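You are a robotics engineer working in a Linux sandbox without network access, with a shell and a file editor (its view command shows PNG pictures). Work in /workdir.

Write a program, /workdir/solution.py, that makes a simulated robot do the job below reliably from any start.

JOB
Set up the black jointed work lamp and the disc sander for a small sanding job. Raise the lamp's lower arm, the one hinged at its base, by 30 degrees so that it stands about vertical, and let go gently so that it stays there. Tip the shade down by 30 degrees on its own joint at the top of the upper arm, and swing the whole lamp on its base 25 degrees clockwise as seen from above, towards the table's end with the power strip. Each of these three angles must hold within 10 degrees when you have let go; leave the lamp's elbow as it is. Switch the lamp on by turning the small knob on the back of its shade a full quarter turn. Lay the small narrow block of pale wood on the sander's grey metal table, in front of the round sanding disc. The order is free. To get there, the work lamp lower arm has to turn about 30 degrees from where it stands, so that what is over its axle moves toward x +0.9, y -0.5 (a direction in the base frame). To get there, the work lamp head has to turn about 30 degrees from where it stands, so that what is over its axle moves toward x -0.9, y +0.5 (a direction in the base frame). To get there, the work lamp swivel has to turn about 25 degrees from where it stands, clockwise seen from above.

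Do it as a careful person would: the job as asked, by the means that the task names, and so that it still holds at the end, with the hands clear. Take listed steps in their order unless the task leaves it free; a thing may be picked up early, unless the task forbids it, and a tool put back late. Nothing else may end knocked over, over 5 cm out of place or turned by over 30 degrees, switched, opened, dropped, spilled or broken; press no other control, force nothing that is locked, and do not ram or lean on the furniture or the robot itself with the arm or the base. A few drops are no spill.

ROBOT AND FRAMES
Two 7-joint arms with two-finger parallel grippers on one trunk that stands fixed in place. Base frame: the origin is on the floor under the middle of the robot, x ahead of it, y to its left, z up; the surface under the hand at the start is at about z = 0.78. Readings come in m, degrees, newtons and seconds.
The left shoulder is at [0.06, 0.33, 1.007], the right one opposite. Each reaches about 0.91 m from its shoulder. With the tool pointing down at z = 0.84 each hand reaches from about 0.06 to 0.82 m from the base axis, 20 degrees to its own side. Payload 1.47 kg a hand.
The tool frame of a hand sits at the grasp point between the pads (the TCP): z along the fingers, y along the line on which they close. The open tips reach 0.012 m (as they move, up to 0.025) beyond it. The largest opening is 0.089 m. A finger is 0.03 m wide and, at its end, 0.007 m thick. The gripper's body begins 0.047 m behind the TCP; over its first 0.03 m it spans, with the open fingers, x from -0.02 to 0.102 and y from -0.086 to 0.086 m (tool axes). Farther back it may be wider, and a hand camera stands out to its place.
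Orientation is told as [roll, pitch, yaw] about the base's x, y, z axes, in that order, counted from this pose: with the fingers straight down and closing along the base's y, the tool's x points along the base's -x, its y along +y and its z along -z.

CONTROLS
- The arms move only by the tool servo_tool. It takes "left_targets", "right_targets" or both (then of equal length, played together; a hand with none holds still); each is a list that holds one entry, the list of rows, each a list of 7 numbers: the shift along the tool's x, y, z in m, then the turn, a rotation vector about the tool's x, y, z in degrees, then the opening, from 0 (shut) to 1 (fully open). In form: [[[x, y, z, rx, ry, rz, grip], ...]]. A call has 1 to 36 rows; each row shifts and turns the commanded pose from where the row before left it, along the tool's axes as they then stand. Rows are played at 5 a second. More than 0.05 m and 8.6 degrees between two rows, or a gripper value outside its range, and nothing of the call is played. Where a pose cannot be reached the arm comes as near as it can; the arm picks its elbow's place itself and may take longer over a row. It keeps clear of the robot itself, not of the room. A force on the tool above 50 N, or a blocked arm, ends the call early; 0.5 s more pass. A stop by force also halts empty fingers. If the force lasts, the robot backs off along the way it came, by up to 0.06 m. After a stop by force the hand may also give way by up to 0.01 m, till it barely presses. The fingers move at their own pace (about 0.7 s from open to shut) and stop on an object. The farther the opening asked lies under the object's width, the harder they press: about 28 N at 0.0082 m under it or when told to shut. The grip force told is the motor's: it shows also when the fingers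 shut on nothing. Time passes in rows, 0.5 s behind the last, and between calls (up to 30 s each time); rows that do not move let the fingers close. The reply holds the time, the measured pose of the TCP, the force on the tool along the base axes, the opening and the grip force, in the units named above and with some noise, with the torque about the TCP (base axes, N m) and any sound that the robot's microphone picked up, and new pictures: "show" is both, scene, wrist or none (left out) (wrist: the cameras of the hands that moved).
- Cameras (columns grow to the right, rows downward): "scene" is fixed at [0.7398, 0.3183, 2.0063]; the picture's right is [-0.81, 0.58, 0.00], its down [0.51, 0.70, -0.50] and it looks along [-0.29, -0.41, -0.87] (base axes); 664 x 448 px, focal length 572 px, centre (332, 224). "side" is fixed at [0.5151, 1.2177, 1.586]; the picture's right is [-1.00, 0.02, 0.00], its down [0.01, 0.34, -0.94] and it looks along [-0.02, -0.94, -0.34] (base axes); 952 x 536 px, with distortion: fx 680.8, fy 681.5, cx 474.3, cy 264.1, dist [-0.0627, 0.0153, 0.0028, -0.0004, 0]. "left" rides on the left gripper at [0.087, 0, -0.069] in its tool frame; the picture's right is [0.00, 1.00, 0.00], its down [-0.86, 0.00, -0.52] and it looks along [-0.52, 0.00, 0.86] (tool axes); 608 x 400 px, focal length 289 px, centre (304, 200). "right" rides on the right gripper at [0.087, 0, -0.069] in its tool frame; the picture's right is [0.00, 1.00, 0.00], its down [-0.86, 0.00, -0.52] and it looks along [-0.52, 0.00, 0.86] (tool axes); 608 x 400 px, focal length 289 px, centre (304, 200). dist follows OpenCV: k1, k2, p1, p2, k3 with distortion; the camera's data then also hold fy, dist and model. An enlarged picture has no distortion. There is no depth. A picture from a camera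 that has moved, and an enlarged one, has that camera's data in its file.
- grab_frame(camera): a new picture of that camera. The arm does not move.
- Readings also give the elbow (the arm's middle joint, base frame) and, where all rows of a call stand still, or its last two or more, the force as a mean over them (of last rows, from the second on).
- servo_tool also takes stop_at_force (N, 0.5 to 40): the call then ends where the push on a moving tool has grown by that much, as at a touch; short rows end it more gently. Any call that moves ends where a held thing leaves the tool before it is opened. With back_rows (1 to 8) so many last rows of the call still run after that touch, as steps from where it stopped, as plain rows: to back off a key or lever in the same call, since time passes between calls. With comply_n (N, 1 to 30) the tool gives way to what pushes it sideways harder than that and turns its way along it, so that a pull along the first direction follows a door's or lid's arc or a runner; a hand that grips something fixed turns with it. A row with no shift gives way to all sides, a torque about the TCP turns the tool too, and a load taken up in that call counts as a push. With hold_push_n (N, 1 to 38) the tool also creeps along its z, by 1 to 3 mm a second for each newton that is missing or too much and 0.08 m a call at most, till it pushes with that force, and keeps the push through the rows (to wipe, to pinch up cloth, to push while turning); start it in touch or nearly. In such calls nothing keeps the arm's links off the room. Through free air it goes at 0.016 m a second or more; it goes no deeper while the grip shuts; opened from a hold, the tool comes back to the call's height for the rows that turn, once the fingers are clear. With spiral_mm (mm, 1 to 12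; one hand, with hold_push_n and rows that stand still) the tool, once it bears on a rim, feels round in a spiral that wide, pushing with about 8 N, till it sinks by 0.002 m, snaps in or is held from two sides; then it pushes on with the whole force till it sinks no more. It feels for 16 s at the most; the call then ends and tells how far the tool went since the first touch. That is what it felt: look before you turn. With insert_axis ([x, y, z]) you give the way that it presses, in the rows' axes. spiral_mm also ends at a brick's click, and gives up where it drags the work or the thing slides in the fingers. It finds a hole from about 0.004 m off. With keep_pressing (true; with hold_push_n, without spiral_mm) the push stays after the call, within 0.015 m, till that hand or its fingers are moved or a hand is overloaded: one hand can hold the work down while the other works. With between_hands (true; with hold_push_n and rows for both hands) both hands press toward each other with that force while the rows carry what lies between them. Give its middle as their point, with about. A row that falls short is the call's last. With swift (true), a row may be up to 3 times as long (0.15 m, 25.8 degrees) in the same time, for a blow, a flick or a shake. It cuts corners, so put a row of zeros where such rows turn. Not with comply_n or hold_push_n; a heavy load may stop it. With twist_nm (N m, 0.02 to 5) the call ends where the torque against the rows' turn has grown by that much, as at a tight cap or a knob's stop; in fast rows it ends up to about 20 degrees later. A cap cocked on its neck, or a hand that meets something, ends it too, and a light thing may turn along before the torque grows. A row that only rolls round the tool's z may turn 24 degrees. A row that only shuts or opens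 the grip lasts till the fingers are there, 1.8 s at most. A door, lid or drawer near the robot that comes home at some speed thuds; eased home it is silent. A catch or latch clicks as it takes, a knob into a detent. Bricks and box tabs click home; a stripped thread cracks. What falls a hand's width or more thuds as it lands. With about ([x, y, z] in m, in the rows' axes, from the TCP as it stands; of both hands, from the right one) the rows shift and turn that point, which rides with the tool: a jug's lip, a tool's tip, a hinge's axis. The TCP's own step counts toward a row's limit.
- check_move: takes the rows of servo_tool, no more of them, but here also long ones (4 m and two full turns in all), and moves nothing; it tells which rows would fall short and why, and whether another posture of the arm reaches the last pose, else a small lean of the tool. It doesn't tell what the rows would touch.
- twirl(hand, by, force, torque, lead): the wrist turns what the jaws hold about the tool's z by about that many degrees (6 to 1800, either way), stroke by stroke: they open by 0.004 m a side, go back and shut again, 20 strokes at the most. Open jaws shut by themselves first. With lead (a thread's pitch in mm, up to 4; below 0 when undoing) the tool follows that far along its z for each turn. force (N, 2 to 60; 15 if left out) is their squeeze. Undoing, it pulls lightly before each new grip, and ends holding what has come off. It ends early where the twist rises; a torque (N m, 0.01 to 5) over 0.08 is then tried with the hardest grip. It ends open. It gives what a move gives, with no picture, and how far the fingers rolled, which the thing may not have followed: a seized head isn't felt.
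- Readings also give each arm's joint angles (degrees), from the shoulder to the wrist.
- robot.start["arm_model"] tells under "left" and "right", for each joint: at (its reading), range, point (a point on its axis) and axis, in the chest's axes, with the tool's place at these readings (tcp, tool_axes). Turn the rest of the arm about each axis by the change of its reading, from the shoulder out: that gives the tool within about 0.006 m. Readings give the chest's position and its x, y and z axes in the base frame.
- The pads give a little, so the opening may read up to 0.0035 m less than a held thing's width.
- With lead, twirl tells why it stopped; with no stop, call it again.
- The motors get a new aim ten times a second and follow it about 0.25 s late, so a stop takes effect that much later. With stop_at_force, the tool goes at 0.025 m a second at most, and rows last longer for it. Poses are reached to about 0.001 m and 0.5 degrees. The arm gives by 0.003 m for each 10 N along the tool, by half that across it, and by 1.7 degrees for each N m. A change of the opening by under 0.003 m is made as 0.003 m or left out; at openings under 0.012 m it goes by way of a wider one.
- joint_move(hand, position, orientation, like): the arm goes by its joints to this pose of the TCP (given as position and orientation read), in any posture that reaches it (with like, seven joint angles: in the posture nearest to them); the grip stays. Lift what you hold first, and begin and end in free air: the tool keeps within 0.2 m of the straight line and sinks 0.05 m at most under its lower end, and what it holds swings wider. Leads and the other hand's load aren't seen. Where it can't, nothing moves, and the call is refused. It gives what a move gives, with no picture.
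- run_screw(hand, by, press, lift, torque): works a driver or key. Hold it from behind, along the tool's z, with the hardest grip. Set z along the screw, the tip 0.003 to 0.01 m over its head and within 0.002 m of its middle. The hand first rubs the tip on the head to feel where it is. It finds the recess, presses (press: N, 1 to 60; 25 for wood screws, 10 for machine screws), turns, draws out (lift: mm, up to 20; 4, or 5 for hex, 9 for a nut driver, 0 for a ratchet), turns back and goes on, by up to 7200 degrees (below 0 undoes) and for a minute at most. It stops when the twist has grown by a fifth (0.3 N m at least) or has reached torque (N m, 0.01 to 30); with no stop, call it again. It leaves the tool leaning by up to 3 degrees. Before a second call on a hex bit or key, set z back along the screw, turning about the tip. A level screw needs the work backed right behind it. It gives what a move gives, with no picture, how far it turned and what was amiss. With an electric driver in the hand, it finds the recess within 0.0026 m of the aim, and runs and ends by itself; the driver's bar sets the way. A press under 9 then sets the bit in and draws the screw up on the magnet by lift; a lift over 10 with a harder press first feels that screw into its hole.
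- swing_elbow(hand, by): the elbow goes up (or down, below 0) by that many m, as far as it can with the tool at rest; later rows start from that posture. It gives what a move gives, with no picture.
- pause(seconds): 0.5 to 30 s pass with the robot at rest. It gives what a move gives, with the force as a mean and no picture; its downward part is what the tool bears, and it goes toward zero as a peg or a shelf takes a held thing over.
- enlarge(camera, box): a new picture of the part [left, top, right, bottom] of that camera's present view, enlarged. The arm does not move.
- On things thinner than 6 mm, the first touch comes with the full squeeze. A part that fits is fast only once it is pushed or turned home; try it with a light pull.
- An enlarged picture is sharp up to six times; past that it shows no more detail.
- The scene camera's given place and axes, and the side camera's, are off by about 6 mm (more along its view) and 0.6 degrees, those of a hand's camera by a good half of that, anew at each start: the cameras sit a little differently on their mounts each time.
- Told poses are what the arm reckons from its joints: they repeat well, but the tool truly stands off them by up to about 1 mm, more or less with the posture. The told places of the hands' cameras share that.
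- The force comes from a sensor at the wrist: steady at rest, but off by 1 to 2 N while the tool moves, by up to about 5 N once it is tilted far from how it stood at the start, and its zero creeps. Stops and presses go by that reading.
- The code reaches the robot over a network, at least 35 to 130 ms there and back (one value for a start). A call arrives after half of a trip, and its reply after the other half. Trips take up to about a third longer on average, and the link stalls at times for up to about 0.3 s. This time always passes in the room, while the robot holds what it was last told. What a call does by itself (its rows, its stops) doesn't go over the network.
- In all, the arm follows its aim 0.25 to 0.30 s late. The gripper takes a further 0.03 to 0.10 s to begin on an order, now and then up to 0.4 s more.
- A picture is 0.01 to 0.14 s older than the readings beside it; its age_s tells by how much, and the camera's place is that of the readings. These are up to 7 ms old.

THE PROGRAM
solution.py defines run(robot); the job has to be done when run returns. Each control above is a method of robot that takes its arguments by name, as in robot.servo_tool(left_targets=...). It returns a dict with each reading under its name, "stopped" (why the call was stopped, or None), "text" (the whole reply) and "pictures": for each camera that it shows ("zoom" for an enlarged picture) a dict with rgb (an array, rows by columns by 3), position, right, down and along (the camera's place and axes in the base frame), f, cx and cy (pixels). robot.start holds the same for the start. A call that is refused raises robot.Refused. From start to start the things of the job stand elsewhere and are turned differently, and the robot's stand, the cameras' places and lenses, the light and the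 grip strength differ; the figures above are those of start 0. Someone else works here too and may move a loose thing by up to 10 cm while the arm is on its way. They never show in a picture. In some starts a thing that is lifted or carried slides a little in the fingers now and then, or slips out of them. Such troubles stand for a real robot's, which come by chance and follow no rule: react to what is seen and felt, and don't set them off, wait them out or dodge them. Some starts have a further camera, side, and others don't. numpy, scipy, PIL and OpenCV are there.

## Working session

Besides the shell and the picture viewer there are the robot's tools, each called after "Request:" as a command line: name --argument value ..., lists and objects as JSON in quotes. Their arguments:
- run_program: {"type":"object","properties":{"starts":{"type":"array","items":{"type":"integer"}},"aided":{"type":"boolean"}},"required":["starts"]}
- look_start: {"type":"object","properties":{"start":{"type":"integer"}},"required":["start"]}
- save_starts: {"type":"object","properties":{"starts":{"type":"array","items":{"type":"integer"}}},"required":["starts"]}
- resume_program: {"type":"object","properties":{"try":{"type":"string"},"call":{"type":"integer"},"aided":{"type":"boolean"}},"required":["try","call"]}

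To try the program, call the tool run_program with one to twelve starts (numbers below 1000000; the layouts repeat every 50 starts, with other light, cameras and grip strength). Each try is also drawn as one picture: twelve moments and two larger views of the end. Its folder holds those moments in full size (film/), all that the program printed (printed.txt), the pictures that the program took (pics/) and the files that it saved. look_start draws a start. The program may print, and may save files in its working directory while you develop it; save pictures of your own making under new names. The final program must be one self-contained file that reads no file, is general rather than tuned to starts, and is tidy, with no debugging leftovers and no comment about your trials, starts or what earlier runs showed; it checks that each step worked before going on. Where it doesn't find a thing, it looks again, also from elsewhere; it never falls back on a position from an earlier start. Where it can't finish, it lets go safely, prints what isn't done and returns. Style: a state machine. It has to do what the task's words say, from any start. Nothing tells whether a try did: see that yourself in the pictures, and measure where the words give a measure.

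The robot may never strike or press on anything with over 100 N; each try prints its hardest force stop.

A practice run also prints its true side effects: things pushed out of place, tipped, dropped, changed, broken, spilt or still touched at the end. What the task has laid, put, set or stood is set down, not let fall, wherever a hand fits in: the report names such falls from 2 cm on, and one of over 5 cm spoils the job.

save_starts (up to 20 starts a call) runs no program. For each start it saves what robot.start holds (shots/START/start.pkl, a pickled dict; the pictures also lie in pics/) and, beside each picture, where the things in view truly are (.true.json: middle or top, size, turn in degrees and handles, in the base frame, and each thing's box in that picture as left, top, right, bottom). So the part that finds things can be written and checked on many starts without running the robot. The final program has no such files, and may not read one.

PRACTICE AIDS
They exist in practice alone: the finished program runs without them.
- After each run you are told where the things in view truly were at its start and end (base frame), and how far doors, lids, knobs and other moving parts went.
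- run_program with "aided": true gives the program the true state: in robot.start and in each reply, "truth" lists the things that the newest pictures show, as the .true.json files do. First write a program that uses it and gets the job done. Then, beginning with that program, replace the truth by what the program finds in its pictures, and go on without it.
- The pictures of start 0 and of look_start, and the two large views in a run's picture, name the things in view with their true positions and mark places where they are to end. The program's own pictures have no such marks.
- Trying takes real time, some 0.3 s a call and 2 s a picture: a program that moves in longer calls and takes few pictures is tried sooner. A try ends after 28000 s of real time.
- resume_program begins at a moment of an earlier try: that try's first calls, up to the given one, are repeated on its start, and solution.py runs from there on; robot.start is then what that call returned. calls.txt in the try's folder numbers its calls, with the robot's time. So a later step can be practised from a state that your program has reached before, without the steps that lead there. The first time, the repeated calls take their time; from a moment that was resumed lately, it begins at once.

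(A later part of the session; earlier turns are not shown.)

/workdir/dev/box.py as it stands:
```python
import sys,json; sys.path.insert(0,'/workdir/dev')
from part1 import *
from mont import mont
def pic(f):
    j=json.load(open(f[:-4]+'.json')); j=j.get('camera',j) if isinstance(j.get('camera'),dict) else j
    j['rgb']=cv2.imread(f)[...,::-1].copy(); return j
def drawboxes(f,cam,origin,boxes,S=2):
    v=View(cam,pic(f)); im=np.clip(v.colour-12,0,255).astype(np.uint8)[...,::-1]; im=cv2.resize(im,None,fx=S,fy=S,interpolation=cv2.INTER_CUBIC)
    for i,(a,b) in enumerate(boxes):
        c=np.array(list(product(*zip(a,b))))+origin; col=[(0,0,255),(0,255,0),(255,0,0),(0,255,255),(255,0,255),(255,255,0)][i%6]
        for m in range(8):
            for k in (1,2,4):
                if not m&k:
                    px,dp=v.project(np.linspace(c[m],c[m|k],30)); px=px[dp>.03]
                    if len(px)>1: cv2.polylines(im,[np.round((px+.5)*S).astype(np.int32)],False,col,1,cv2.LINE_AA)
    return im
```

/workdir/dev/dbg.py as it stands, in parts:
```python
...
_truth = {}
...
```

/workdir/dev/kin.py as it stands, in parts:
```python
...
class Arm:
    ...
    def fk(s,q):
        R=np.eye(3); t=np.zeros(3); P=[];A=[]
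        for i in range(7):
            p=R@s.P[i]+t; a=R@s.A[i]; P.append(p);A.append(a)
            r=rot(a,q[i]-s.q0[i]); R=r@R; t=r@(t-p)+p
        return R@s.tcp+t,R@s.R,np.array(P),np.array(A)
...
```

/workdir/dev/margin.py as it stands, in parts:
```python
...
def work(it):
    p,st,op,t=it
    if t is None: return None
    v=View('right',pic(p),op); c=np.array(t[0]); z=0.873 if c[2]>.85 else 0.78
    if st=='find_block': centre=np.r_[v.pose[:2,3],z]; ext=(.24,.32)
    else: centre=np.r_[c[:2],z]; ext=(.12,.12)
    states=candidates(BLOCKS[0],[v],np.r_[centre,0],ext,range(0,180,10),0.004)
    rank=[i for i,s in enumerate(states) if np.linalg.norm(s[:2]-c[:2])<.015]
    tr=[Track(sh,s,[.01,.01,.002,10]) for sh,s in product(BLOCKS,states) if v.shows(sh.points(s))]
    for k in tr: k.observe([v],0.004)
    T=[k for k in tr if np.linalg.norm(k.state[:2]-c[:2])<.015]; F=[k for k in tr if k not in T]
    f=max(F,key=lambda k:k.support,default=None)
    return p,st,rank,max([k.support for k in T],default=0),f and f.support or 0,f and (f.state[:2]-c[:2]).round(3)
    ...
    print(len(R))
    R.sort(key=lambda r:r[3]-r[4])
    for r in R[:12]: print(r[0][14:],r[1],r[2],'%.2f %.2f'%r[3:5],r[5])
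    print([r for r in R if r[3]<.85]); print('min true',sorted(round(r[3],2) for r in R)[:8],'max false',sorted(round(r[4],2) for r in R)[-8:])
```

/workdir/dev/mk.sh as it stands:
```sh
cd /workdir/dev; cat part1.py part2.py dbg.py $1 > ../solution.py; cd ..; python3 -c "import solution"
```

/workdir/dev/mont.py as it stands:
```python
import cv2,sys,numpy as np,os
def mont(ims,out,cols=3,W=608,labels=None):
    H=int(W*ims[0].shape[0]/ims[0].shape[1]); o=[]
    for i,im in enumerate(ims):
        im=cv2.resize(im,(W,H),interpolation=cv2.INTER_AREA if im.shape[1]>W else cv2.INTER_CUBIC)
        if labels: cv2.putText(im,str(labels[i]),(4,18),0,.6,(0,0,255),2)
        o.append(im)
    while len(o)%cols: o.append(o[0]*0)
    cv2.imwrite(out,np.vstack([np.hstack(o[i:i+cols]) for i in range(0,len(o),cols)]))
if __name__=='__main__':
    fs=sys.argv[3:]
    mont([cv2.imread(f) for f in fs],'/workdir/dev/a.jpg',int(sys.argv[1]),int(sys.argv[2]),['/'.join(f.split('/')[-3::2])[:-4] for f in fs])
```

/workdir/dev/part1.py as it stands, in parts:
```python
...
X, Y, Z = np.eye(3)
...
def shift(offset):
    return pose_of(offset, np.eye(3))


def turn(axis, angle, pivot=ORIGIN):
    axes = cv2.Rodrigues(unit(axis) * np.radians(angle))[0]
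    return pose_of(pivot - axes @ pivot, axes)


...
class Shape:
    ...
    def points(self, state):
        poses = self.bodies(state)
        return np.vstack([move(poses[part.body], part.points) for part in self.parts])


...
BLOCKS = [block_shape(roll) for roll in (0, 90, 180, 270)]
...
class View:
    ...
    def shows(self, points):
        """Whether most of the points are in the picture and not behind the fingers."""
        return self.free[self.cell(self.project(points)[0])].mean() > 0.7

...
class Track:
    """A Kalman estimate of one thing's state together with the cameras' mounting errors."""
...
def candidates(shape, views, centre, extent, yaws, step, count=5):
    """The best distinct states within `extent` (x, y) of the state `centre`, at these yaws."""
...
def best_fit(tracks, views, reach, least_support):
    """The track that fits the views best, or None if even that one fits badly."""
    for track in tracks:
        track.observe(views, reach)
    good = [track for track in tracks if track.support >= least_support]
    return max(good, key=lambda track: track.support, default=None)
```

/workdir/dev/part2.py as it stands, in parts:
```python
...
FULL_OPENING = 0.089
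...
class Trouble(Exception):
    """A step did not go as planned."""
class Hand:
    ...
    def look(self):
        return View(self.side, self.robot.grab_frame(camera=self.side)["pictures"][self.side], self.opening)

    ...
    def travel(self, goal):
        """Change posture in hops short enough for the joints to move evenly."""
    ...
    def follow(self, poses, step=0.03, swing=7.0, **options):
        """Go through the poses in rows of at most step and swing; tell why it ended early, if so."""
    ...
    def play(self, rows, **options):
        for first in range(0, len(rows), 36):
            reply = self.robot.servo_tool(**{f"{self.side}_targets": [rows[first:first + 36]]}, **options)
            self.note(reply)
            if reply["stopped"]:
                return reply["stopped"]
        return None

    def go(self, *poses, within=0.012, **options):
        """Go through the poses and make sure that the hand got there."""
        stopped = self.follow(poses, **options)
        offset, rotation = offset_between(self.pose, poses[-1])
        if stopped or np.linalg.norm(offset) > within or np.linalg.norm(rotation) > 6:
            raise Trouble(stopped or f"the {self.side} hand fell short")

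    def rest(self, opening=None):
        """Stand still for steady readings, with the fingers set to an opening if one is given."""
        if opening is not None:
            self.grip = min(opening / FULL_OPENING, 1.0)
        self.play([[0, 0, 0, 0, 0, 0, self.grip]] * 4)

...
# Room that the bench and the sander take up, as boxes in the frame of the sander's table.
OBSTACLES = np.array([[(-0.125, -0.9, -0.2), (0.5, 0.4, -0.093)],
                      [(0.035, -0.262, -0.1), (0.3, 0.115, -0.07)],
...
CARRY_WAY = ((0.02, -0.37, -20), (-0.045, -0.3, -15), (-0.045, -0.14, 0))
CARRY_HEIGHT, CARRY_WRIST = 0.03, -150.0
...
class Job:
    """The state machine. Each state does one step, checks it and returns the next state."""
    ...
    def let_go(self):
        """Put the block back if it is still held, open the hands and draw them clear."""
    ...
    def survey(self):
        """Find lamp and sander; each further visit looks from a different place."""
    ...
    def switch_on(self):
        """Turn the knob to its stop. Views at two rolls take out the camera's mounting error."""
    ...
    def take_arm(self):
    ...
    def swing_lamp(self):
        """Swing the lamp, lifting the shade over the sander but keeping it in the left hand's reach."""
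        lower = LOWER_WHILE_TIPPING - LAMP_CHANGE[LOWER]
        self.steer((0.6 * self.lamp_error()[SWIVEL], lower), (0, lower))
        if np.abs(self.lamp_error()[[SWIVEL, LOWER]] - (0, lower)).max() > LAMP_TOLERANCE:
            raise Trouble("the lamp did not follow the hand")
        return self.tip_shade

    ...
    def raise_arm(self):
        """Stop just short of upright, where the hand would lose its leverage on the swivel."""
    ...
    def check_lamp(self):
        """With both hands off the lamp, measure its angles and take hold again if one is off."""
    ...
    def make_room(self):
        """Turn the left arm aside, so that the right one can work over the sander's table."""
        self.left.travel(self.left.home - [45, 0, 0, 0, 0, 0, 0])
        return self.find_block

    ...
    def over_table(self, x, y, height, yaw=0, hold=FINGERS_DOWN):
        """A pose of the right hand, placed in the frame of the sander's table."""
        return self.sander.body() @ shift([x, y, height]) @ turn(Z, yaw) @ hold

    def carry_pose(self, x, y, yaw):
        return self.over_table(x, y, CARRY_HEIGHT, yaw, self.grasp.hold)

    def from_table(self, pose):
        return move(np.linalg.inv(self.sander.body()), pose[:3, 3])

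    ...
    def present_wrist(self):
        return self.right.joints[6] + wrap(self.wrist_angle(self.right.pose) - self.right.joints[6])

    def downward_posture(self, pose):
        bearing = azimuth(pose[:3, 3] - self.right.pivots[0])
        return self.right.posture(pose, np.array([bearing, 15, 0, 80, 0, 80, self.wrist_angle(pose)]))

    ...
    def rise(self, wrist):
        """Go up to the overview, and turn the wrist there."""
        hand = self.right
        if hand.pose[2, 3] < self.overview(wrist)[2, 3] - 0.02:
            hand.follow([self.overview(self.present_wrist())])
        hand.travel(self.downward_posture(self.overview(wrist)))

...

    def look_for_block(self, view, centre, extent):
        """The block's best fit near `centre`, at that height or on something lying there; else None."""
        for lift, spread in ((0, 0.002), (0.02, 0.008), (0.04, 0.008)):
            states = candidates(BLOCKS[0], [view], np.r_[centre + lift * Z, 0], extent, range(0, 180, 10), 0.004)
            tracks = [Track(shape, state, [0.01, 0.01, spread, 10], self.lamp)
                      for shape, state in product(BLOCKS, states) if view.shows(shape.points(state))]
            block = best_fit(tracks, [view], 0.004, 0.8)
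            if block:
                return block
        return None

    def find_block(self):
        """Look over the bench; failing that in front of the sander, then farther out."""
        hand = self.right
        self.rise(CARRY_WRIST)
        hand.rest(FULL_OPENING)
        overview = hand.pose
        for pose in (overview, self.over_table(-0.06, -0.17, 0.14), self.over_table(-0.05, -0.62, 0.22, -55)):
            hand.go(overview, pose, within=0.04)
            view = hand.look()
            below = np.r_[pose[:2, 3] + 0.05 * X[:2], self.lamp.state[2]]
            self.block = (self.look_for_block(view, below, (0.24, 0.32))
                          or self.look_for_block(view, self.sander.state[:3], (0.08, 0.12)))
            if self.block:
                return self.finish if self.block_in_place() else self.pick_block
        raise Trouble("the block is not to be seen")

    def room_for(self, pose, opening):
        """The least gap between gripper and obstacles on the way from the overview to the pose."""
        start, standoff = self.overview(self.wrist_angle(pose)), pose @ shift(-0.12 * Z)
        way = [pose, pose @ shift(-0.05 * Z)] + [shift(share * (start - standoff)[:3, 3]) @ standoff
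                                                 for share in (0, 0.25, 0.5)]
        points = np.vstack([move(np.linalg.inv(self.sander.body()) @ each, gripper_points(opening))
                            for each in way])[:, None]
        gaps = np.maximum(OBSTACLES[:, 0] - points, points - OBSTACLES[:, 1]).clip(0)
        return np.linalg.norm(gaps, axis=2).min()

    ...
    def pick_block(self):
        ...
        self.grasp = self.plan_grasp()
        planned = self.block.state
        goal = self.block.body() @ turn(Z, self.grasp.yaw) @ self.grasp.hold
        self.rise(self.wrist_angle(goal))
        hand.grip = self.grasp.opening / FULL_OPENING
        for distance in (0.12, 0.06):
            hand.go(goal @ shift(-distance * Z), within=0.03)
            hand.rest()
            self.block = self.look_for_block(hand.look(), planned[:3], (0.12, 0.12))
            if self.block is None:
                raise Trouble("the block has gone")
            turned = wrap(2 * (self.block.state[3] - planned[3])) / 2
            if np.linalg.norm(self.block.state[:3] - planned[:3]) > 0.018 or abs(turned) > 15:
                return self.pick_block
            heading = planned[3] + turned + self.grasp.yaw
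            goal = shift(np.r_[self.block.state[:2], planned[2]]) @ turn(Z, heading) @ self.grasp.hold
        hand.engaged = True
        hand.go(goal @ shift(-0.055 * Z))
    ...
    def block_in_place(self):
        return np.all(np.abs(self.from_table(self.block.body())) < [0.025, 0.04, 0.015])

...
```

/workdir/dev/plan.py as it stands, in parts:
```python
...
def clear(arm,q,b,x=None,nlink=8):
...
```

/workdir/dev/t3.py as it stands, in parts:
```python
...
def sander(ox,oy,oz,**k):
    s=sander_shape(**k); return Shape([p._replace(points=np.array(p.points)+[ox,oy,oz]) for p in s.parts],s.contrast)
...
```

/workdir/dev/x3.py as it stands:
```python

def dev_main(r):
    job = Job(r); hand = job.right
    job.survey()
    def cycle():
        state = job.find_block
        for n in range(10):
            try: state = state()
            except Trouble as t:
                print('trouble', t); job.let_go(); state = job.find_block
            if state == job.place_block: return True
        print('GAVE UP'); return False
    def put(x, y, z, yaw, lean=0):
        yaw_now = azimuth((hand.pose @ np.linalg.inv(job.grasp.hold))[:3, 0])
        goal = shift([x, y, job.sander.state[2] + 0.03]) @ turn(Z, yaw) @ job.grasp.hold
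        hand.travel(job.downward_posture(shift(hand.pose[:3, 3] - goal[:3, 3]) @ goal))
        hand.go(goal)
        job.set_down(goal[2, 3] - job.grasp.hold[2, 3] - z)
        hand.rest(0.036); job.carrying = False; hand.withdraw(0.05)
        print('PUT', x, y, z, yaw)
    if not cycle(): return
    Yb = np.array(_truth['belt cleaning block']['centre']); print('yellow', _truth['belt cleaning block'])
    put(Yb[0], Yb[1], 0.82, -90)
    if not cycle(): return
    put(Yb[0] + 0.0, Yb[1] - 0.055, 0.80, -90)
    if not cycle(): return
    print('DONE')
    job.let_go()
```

```bash
cd /workdir; sed -e 's/z=0.873 if c\[2\]>.85 else 0.78/z=0.805/' -e 's/\[.01,.01,.002,10\]/[.01,.01,.01,10]/' -e "s/if v.shows(sh.points(s))\]/if v.shows(sh.points(s)) and s[0]>(.36 if '59' in p or 'start9' in p else .31)]/" -e "s/    if t is None: return None/    if t is None or st=='place_block': return None/" -e 's/<.015\]; F/<.04]; F/' -e 's/R.sort(key=lambda r:r\[3\]-r\[4\])/R.sort(key=lambda r:-r[4])/' -e "s/print(\[r for r in R if r\[3\]<.85\]); //" dev/margin.py > dev/margin2.py; python3 dev/margin2.py 012 013 017 | cut -c1-200
```

```text
77
012_start10/pics/113_right.png pick_block [] 0.00 0.97 [-0.041  0.011]
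017_start63/pics/104_right.png pick_block [3] 0.97 0.92 [0.033 0.063]
017_start65/pics/117_right.png pick_block [] 0.75 0.91 [0.113 0.057]
012_start10/pics/109_right.png pick_block [2] 0.98 0.90 [-0.043  0.011]
017_start60/pics/099_right.png pick_block [0] 0.97 0.89 [-0.04   0.013]
017_start65/pics/101_right.png pick_block [] 0.75 0.86 [0.113 0.058]
012_start10/pics/140_right.png pick_block [] 0.00 0.85 [ 0.085 -0.064]
017_start50/pics/099_right.png pick_block [] 0.97 0.83 [-0.097  0.046]
017_start67/pics/097_right.png pick_block [0] 0.98 0.78 [-0.082  0.078]
017_start53/pics/103_right.png pick_block [4] 0.96 0.76 [0.092 0.005]
013_start4/pics/094_right.png find_block [0] 0.91 0.75 [0.051 0.025]
017_start53/pics/099_right.png pick_block [0] 0.94 0.74 [0.092 0.005]
min true [0, 0, 0, 0, 0, 0, np.float64(0.67), np.float64(0.75)] max false [np.float64(0.83), np.float64(0.85), np.float64(0.86), np.float64(0.89), np.float64(0.9), np.float64(0.91), np.float64(0.92), 
```

```bash
cd /workdir; python3 - <<'EOF'
p='dev/part2.py'; s=open(p).read()
old=s[s.index("    def look_for_block(self"):s.index("    def room_for(self")]
new='''    def look_for_block(self, view, centre, extent, height_spread=0.002):
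        """The block's best fit over the bench near `centre` and at about its height, or None."""
        states = candidates(BLOCKS[0], [view], np.r_[centre, 0], extent, range(0, 180, 10), 0.004)
        states = [state for state in states if view.shows(BLOCKS[0].points(state))
                  and self.from_table(shift(state[:3]))[0] > BENCH_FRONT - 0.02]
        tracks = [Track(shape, state, [0.01, 0.01, height_spread, 10], self.lamp)
                  for shape, state in product(BLOCKS, states)]
        return best_fit(tracks, [view], 0.004, 0.8)

    def find_block(self):
        """Look over the bench, then in front of the sander, then farther out.

        The block may lie on the bench, on the sander's table or on top of some other thing.
        """
        hand = self.right
        self.rise(CARRY_WRIST)
        hand.rest(FULL_OPENING)
        overview = hand.pose
        for pose in (overview, self.over_table(-0.06, -0.17, 0.14), self.over_table(-0.05, -0.62, 0.22, -55)):
            hand.go(overview, pose, within=0.04)
            view = hand.look()
            below = np.r_[pose[:2, 3] + 0.05 * X[:2], self.lamp.state[2]]
            self.block = (self.look_for_block(view, below, (0.24, 0.32))
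                          or self.look_for_block(view, self.sander.state[:3], (0.08, 0.12))
                          or self.look_for_block(view, below + 0.025 * Z, (0.16, 0.32), 0.01))
            if self.block:
                return self.finish if self.block_in_place() else self.pick_block
        raise Trouble("the block is not to be seen")

'''
s=s.replace(old,new)
s=s.replace('''            self.block = self.look_for_block(hand.look(), planned[:3], (0.12, 0.12))
''','''            view = hand.look()
            self.block = (self.look_for_block(view, planned[:3], (0.12, 0.12))
                          or self.look_for_block(view, planned[:3], (0.04, 0.04), 0.012))
''')
s=s.replace('''OBSTACLES = np.array([[(-0.125, -0.9, -0.2)''','''BENCH_FRONT = -0.125
OBSTACLES = np.array([[(BENCH_FRONT, -0.9, -0.2)''')
open(p,'w').write(s)
p='dev/x3.py'; s=open(p).read()
s=s.replace("    job.survey()\n","    job.survey(); job.switch_on(); job.take_arm(); job.swing_lamp(); job.raise_arm(); job.visits[job.check_lamp] = 4; job.check_lamp(); job.make_room()\n")
s=s.replace("range(10)","range(7)")
open(p,'w').write(s)
EOF
sh dev/mk.sh x3.py
```

```text
(no output)
```

Request:
run_program --starts '[65,67]' --aided true

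```text
start 65: the program ran to its end; ended at 282 s after 167 calls; force stops 0; side effects: none; picture: runs/019_start65/film.png
truly, at the start (base frame, m): work lamp lower arm middle [0.778, -0.126, 0.997], turned to 0.0 degrees (shut -35.0, open 10.0); work lamp head middle [0.471, 0.056, 1.24], turned to 0.0 degrees (shut -40.0, open 40.0); work lamp swivel middle [0.865, -0.19, 0.824], turned to 22.0 degrees (shut -46.0, open 40.0); work lamp switch middle [0.47, 0.122, 1.29], turned to 0.0 degrees (shut 0.0, open 90.0); wood scrap middle [0.482, -0.485, 0.793], turned -9.0 degrees; disc sander table middle [0.434, 0.148, 0.859], turned to 0.0 degrees (shut 0.0, open 22.0); disc sander disc middle [0.503, 0.16, 0.913], turned to 0.0 degrees (shut 0.0, open 360.0); work lamp upper arm middle [0.616, -0.033, 1.224], turned to 0.0 degrees (shut -40.0, open 15.0); belt cleaning block middle [0.4, -0.371, 0.8], turned -180.0 degrees; power strip switch middle [0.415, 0.528, 0.838], turned to 36.0 degrees (shut 0.0, open 36.0)
truly, at the end (base frame, m): work lamp lower arm middle [0.864, -0.172, 1.028], turned to -28.1 degrees (shut -35.0, open 10.0); work lamp head middle [0.75, -0.005, 1.409], turned to 0.6 degrees (shut -40.0, open 40.0); work lamp swivel middle [0.865, -0.19, 0.824], turned to -3.7 degrees (shut -46.0, open 40.0); work lamp switch middle [0.793, 0.033, 1.469], turned to 89.1 degrees (shut 0.0, open 90.0); wood scrap middle [0.395, -0.446, 0.809], turned 95.0 degrees; disc sander table middle [0.434, 0.148, 0.859], turned to 0.0 degrees (shut 0.0, open 22.0); belt cleaning block middle [0.4, -0.371, 0.8], turned 180.0 degrees; curled sanding belt middle [0.4, -0.6, 0.805], turned -180.0 degrees; oak coaster blank middle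 [0.63, -0.42, 0.788], turned -170.0 degrees; maple coaster blank middle [0.6, -0.3, 0.788], turned -180.0 degrees; denim rag middle [0.474, -0.78, 0.796], its own corners [[0.538, -0.687, 0.782], [0.382, -0.719, 0.781], [0.396, -0.868, 0.781], [0.564, -0.843, 0.786]], 45% lying open
truly, parts that move: work lamp lower arm turns from -35 (shut) to 10 (open) degrees: 0 at the start, -28.1 to 0 on the way, -28.1 at the end; work lamp head turns from -40 (shut) to 40 (open) degrees: 0 at the start, 0 to 0.6 on the way, 0.6 at the end; work lamp swivel turns from -46 (shut) to 40 (open) degrees: 22 at the start, -3.7 to 22 on the way, -3.7 at the end; work lamp switch turns from 0 (shut) to 90 (open) degrees: 0 at the start, 0 to 89.1 on the way, 89.1 at the end; disc sander table turns from 0 (shut) to 22 (open) degrees: 0 at the start, 0 to 0 on the way, 0 at the end; disc sander disc turns from 0 (shut) to 360 (open) degrees: 0 at the start, 0 to 0 on the way, 0 at the end; work lamp upper arm turns from -40 (shut) to 15 (open) degrees: 0 at the start, 0 to 0.2 on the way, 0.2 at the end; power strip switch turns from 0 (shut) to 36 (open) degrees: 36 at the start, 36 to 36 on the way, 36 at the end
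yellow {'name': 'belt cleaning block', 'centre': [0.4, -0.371, 0.8], 'size': [0.05, 0.075, 0.04], 'yaw': -180.0, 'tilt': 0, 'foot_top_z': [0.78, 0.82]}
PUT 0.4 -0.371 0.82 -90
PUT 0.4 -0.426 0.8 -90
trouble the block has gone
trouble the block is not to be seen
trouble the block is not to be seen
trouble the block has gone
GAVE UP

start 67: the program ran to its end; ended at 180 s after 124 calls; force stops 0; side effects: none; picture: runs/019_start67/film.png
truly, at the start (base frame, m): work lamp lower arm middle [0.778, -0.126, 0.997], turned to 0.0 degrees (shut -35.0, open 10.0); work lamp head middle [0.471, 0.056, 1.24], turned to 0.0 degrees (shut -40.0, open 40.0); work lamp swivel middle [0.865, -0.19, 0.824], turned to 22.0 degrees (shut -46.0, open 40.0); work lamp switch middle [0.47, 0.122, 1.29], turned to 0.0 degrees (shut 0.0, open 90.0); wood scrap middle [0.5, -0.409, 0.793], turned 91.0 degrees; disc sander table middle [0.434, 0.148, 0.859], turned to 0.0 degrees (shut 0.0, open 22.0); disc sander disc middle [0.503, 0.16, 0.913], turned to 0.0 degrees (shut 0.0, open 360.0); work lamp upper arm middle [0.616, -0.033, 1.224], turned to 0.0 degrees (shut -40.0, open 15.0); belt cleaning block middle [0.4, -0.33, 0.8], turned -180.0 degrees; power strip switch middle [0.415, 0.528, 0.838], turned to 36.0 degrees (shut 0.0, open 36.0)
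truly, at the end (base frame, m): work lamp lower arm middle [0.864, -0.172, 1.028], turned to -27.9 degrees (shut -35.0, open 10.0); work lamp head middle [0.748, -0.004, 1.409], turned to 0.3 degrees (shut -40.0, open 40.0); work lamp swivel middle [0.865, -0.19, 0.824], turned to -3.2 degrees (shut -46.0, open 40.0); work lamp switch middle [0.791, 0.033, 1.469], turned to 89.4 degrees (shut 0.0, open 90.0); wood scrap middle [0.399, -0.332, 0.833], turned 95.0 degrees; disc sander table middle [0.434, 0.148, 0.859], turned to 0.0 degrees (shut 0.0, open 22.0); belt cleaning block middle [0.4, -0.33, 0.8], turned 180.0 degrees; maple coaster blank middle [0.6, -0.3, 0.788], turned -180.0 degrees; disc sander switch middle [0.452, -0.075, 0.83], turned to -0.0 degrees (shut 0.0, open 36.0); oak coaster blank middle [0.63, -0.42, 0.788], turned -170.0 degrees; curled sanding belt middle [0.4, -0.6, 0.805], turned -180.0 degrees; power strip switch middle [0.415, 0.528, 0.838], turned to 36.0 degrees (shut 0.0, open 36.0)
truly, parts that move: work lamp lower arm turns from -35 (shut) to 10 (open) degrees: 0 at the start, -27.9 to 0 on the way, -27.9 at the end; work lamp head turns from -40 (shut) to 40 (open) degrees: 0 at the start, 0 to 0.3 on the way, 0.3 at the end; work lamp swivel turns from -46 (shut) to 40 (open) degrees: 22 at the start, -3.3 to 22.1 on the way, -3.2 at the end; work lamp switch turns from 0 (shut) to 90 (open) degrees: 0 at the start, 0 to 89.4 on the way, 89.4 at the end; disc sander table turns from 0 (shut) to 22 (open) degrees: 0 at the start, 0 to 0 on the way, 0 at the end; disc sander disc turns from 0 (shut) to 360 (open) degrees: 0 at the start, 0 to 0 on the way, 0 at the end; work lamp upper arm turns from -40 (shut) to 15 (open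) degrees: 0 at the start, 0 to 0.2 on the way, 0.2 at the end; power strip switch turns from 0 (shut) to 36 (open) degrees: 36 at the start, 36 to 36 on the way, 36 at the end
yellow {'name': 'belt cleaning block', 'centre': [0.4, -0.33, 0.8], 'size': [0.05, 0.075, 0.04], 'yaw': -180.0, 'tilt': 0, 'foot_top_z': [0.78, 0.82]}
PUT 0.4 -0.33 0.82 -90
trouble the block has gone
trouble the block has gone
GAVE UP
```

```bash
cd /workdir; for s in 65 67; do grep -v "^   \. " runs/019_start$s/log.txt | awk '/^PUT/,0' | cut -c1-150; done; python3 dev/mont.py 3 500 $(ls runs/019_start65/pics/*right.png | tail -15 | sed -n '1,6p') $(ls runs/019_start67/pics/*right.png | tail -4 | head -3)
```

```text
PUT 0.4 -0.371 0.82 -90
== find_block
  block None [[0.4, -0.375, 0.833], 95.0, [0.075, 0.032, 0.026]]
  block None [[0.4, -0.375, 0.833], 95.0, [0.075, 0.032, 0.026]]
  block (array([ 0.398, -0.37 ,  0.829, 93.46 ]), 0, 0.83) [[0.4, -0.375, 0.833], 95.0, [0.075, 0.032, 0.026]]
== pick_block
  grasp yaw 180 lean 0 [0.    0.    0.027]
  block (array([ 0.401, -0.369,  0.827, 90.37 ]), 0, 0.94) [[0.4, -0.375, 0.833], 95.0, [0.075, 0.032, 0.026]]
  block (array([ 0.4  , -0.362,  0.832, 89.445]), 1, 0.81) [[0.4, -0.375, 0.833], 95.0, [0.075, 0.032, 0.026]]
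PUT 0.4 -0.426 0.8 -90
== find_block
  block None [[0.395, -0.446, 0.809], 95.0, [0.075, 0.032, 0.026]]
  block None [[0.395, -0.446, 0.809], 95.0, [0.075, 0.032, 0.026]]
  block None [[0.395, -0.446, 0.809], 95.0, [0.075, 0.032, 0.026]]
  block None [[0.395, -0.446, 0.809], 95.0, [0.075, 0.032, 0.026]]
  block None [[0.395, -0.446, 0.809], 95.0, [0.075, 0.032, 0.026]]
  block None [[0.395, -0.446, 0.809], 95.0, [0.075, 0.032, 0.026]]
  block (array([ 0.397, -0.442,  0.783, 79.352]), 0, 0.83) [[0.395, -0.446, 0.809], 95.0, [0.075, 0.032, 0.026]]
== pick_block
  grasp yaw 180 lean 0 [0.    0.    0.027]
  block None [[0.395, -0.446, 0.809], 95.0, [0.075, 0.032, 0.026]]
  block None [[0.395, -0.446, 0.809], 95.0, [0.075, 0.032, 0.026]]
trouble the block has gone
== find_block
  block None [[0.395, -0.446, 0.809], 95.0, [0.075, 0.032, 0.026]]
  block None [[0.395, -0.446, 0.809], 95.0, [0.075, 0.032, 0.026]]
  block None [[0.395, -0.446, 0.809], 95.0, [0.075, 0.032, 0.026]]
  block None [[0.395, -0.446, 0.809], 95.0, [0.075, 0.032, 0.026]]
  block None [[0.395, -0.446, 0.809], 95.0, [0.075, 0.032, 0.026]]
  block None [[0.395, -0.446, 0.809], 95.0, [0.075, 0.032, 0.026]]
  block None [[0.395, -0.446, 0.809], 95.0, [0.075, 0.032, 0.026]]
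  block None [[0.395, -0.446, 0.809], 95.0, [0.075, 0.032, 0.026]]
  block None [[0.395, -0.446, 0.809], 95.0, [0.075, 0.032, 0.026]]
trouble the block is not to be seen
== find_block
  block None [[0.395, -0.446, 0.809], 95.0, [0.075, 0.032, 0.026]]
  block None [[0.395, -0.446, 0.809], 95.0, [0.075, 0.032, 0.026]]
  block None [[0.395, -0.446, 0.809], 95.0, [0.075, 0.032, 0.026]]
  block None [[0.395, -0.446, 0.809], 95.0, [0.075, 0.032, 0.026]]
  block None [[0.395, -0.446, 0.809], 95.0, [0.075, 0.032, 0.026]]
  block None [[0.395, -0.446, 0.809], 95.0, [0.075, 0.032, 0.026]]
  block None [[0.395, -0.446, 0.809], 95.0, [0.075, 0.032, 0.026]]
  block None [[0.395, -0.446, 0.809], 95.0, [0.075, 0.032, 0.026]]
  block None [[0.395, -0.446, 0.809], 95.0, [0.075, 0.032, 0.026]]
trouble the block is not to be seen
== find_block
  block None [[0.395, -0.446, 0.809], 95.0, [0.075, 0.032, 0.026]]
  block None [[0.395, -0.446, 0.809], 95.0, [0.075, 0.032, 0.026]]
  block None [[0.395, -0.446, 0.809], 95.0, [0.075, 0.032, 0.026]]
  block None [[0.395, -0.446, 0.809], 95.0, [0.075, 0.032, 0.026]]
  block None [[0.395, -0.446, 0.809], 95.0, [0.075, 0.032, 0.026]]
  block None [[0.395, -0.446, 0.809], 95.0, [0.075, 0.032, 0.026]]
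  block None [[0.395, -0.446, 0.809], 95.0, [0.075, 0.032, 0.026]]
  block None [[0.395, -0.446, 0.809], 95.0, [0.075, 0.032, 0.026]]
  block (array([ 0.395, -0.44 ,  0.796, 80.077]), 0, 0.8) [[0.395, -0.446, 0.809], 95.0, [0.075, 0.032, 0.026]]
== pick_block
  grasp yaw 180 lean 0 [0.    0.    0.027]
  block None [[0.395, -0.446, 0.809], 95.0, [0.075, 0.032, 0.026]]
  block None [[0.395, -0.446, 0.809], 95.0, [0.075, 0.032, 0.026]]
trouble the block has gone
== find_block
  block None [[0.395, -0.446, 0.809], 95.0, [0.075, 0.032, 0.026]]
  block None [[0.395, -0.446, 0.809], 95.0, [0.075, 0.032, 0.026]]
  block None [[0.395, -0.446, 0.809], 95.0, [0.075, 0.032, 0.026]]
  block None [[0.395, -0.446, 0.809], 95.0, [0.075, 0.032, 0.026]]
  block None [[0.395, -0.446, 0.809], 95.0, [0.075, 0.032, 0.026]]
  block None [[0.395, -0.446, 0.809], 95.0, [0.075, 0.032, 0.026]]
  block None [[0.395, -0.446, 0.809], 95.0, [0.075, 0.032, 0.026]]
  block None [[0.395, -0.446, 0.809], 95.0, [0.075, 0.032, 0.026]]
  block (array([ 0.395, -0.44 ,  0.795, 80.185]), 0, 0.81) [[0.395, -0.446, 0.809], 95.0, [0.075, 0.032, 0.026]]
GAVE UP
PUT 0.4 -0.33 0.82 -90
== find_block
  block None [[0.399, -0.332, 0.833], 95.0, [0.075, 0.032, 0.026]]
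  block None [[0.399, -0.332, 0.833], 95.0, [0.075, 0.032, 0.026]]
  block (array([ 0.397, -0.327,  0.84 , 90.916]), 0, 0.93) [[0.399, -0.332, 0.833], 95.0, [0.075, 0.032, 0.026]]
== pick_block
  grasp yaw 180 lean 0 [0.    0.    0.027]
  block None [[0.399, -0.332, 0.833], 95.0, [0.075, 0.032, 0.026]]
  block None [[0.399, -0.332, 0.833], 95.0, [0.075, 0.032, 0.026]]
trouble the block has gone
== find_block
  block None [[0.399, -0.332, 0.833], 95.0, [0.075, 0.032, 0.026]]
  block None [[0.399, -0.332, 0.833], 95.0, [0.075, 0.032, 0.026]]
  block (array([ 0.398, -0.328,  0.837, 91.526]), 0, 0.92) [[0.399, -0.332, 0.833], 95.0, [0.075, 0.032, 0.026]]
== pick_block
  grasp yaw 180 lean 0 [0.    0.    0.027]
  block None [[0.399, -0.332, 0.833], 95.0, [0.075, 0.032, 0.026]]
  block None [[0.399, -0.332, 0.833], 95.0, [0.075, 0.032, 0.026]]
trouble the block has gone
== find_block
  block None [[0.399, -0.332, 0.833], 95.0, [0.075, 0.032, 0.026]]
  block None [[0.399, -0.332, 0.833], 95.0, [0.075, 0.032, 0.026]]
  block (array([ 0.398, -0.327,  0.838, 90.583]), 0, 0.94) [[0.399, -0.332, 0.833], 95.0, [0.075, 0.032, 0.026]]
== pick_block
  grasp yaw 180 lean 0 [0.    0.    0.027]
  block (array([ 0.402, -0.328,  0.83 , 90.269]), 0, 0.94) [[0.399, -0.332, 0.833], 95.0, [0.075, 0.032, 0.026]]
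  block (array([ 0.398, -0.309,  0.843, 90.879]), 0, 0.84) [[0.399, -0.332, 0.833], 95.0, [0.075, 0.032, 0.026]]
== pick_block
  grasp yaw 180 lean 0 [0.    0.    0.027]
  block (array([ 0.402, -0.326,  0.833, 90.571]), 0, 0.93) [[0.399, -0.332, 0.833], 95.0, [0.075, 0.032, 0.026]]
GAVE UP
```

View /workdir/dev/a.jpg

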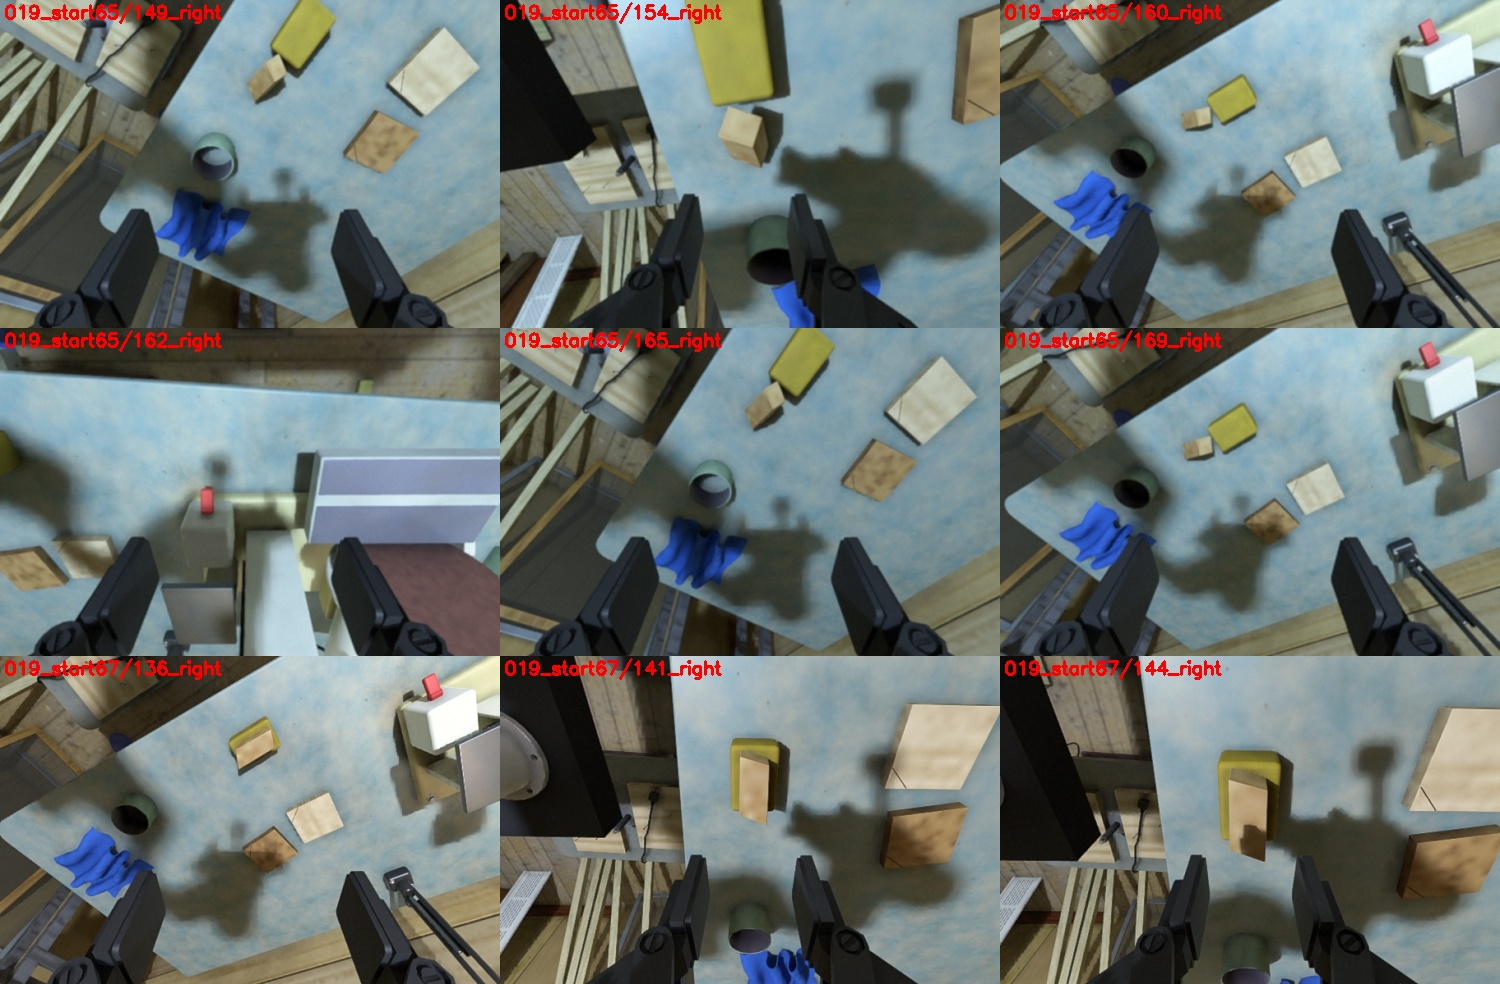

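```bash
cd /workdir; cat > dev/x4.py <<'EOF'

def dev_main(r):
    job = Job(r); hand = job.right
    rng = np.random.default_rng(int(r.start['pictures']['scene']['f'] * 1000))
    job.survey(); job.switch_on(); job.take_arm(); job.swing_lamp(); job.raise_arm(); job.visits[job.check_lamp] = 4; job.check_lamp(); job.make_room()
    def cycle():
        state = job.find_block; job.blocked.clear()
        for n in range(9):
            try: state = state()
            except (Trouble, r.Refused) as t:
                print(' trouble', t); job.let_go(); state = job.find_block
            if state == job.finish: state = job.pick_block
            if state == job.place_block: return n
        return 0
    res = []
    for k in range(11):
        n = cycle()
        t = _truth.get('wood scrap', {})
        if not n:
            print('LOST', k, t.get('centre'), t.get('tilt')); break
        res.append(n)
        if k == 10: break
        try:
            spin = job.present_wrist() - CARRY_WRIST
            if spin > 70: hand.travel(job.downward_posture(turn(Z, spin, hand.pose[:3, 3]) @ hand.pose))
            back = [s for s in CARRY_WAY if s[1] < job.from_table(hand.pose)[1]][::-1]
            st = (rng.uniform(-.05, .1), rng.uniform(-.7, -.38), -30)
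            hand.go(*(job.carry_pose(*s) for s in back + [st]), within=0.03)
            rows = []; play = hand.play; hand.play = lambda rr, **k: rows.extend(rr)
            hand.follow([job.carry_pose(*s) for s in list(CARRY_WAY) + [(0, 0, 0)]], **CARRY_KW); hand.play = play
            i = rng.integers(0, len(rows) - 2)
            rows = [row[:6] + [0.5 if j >= i else 0] for j, row in enumerate(rows[:i + 4])]
            hand.play(rows); hand.grip = 0.5
            r.grab_frame(camera='scene'); r.grab_frame(camera='right'); r.grab_frame(camera='side')
            t = _truth.get('wood scrap', {})
            print(' DROP at', job.from_table(hand.pose)[:2], 'lies', job.from_table(shift(t['centre'])), 'yaw', t['yaw'], 'tilt', t.get('tilt'))
        except Trouble as t: print(' trouble while carrying', t)
        job.carrying = False; job.let_go()
    job.let_go()
    print('RES', res)
CARRY_KW = {}
EOF
sh dev/mk.sh x4.py
```

```text
(no output)
```

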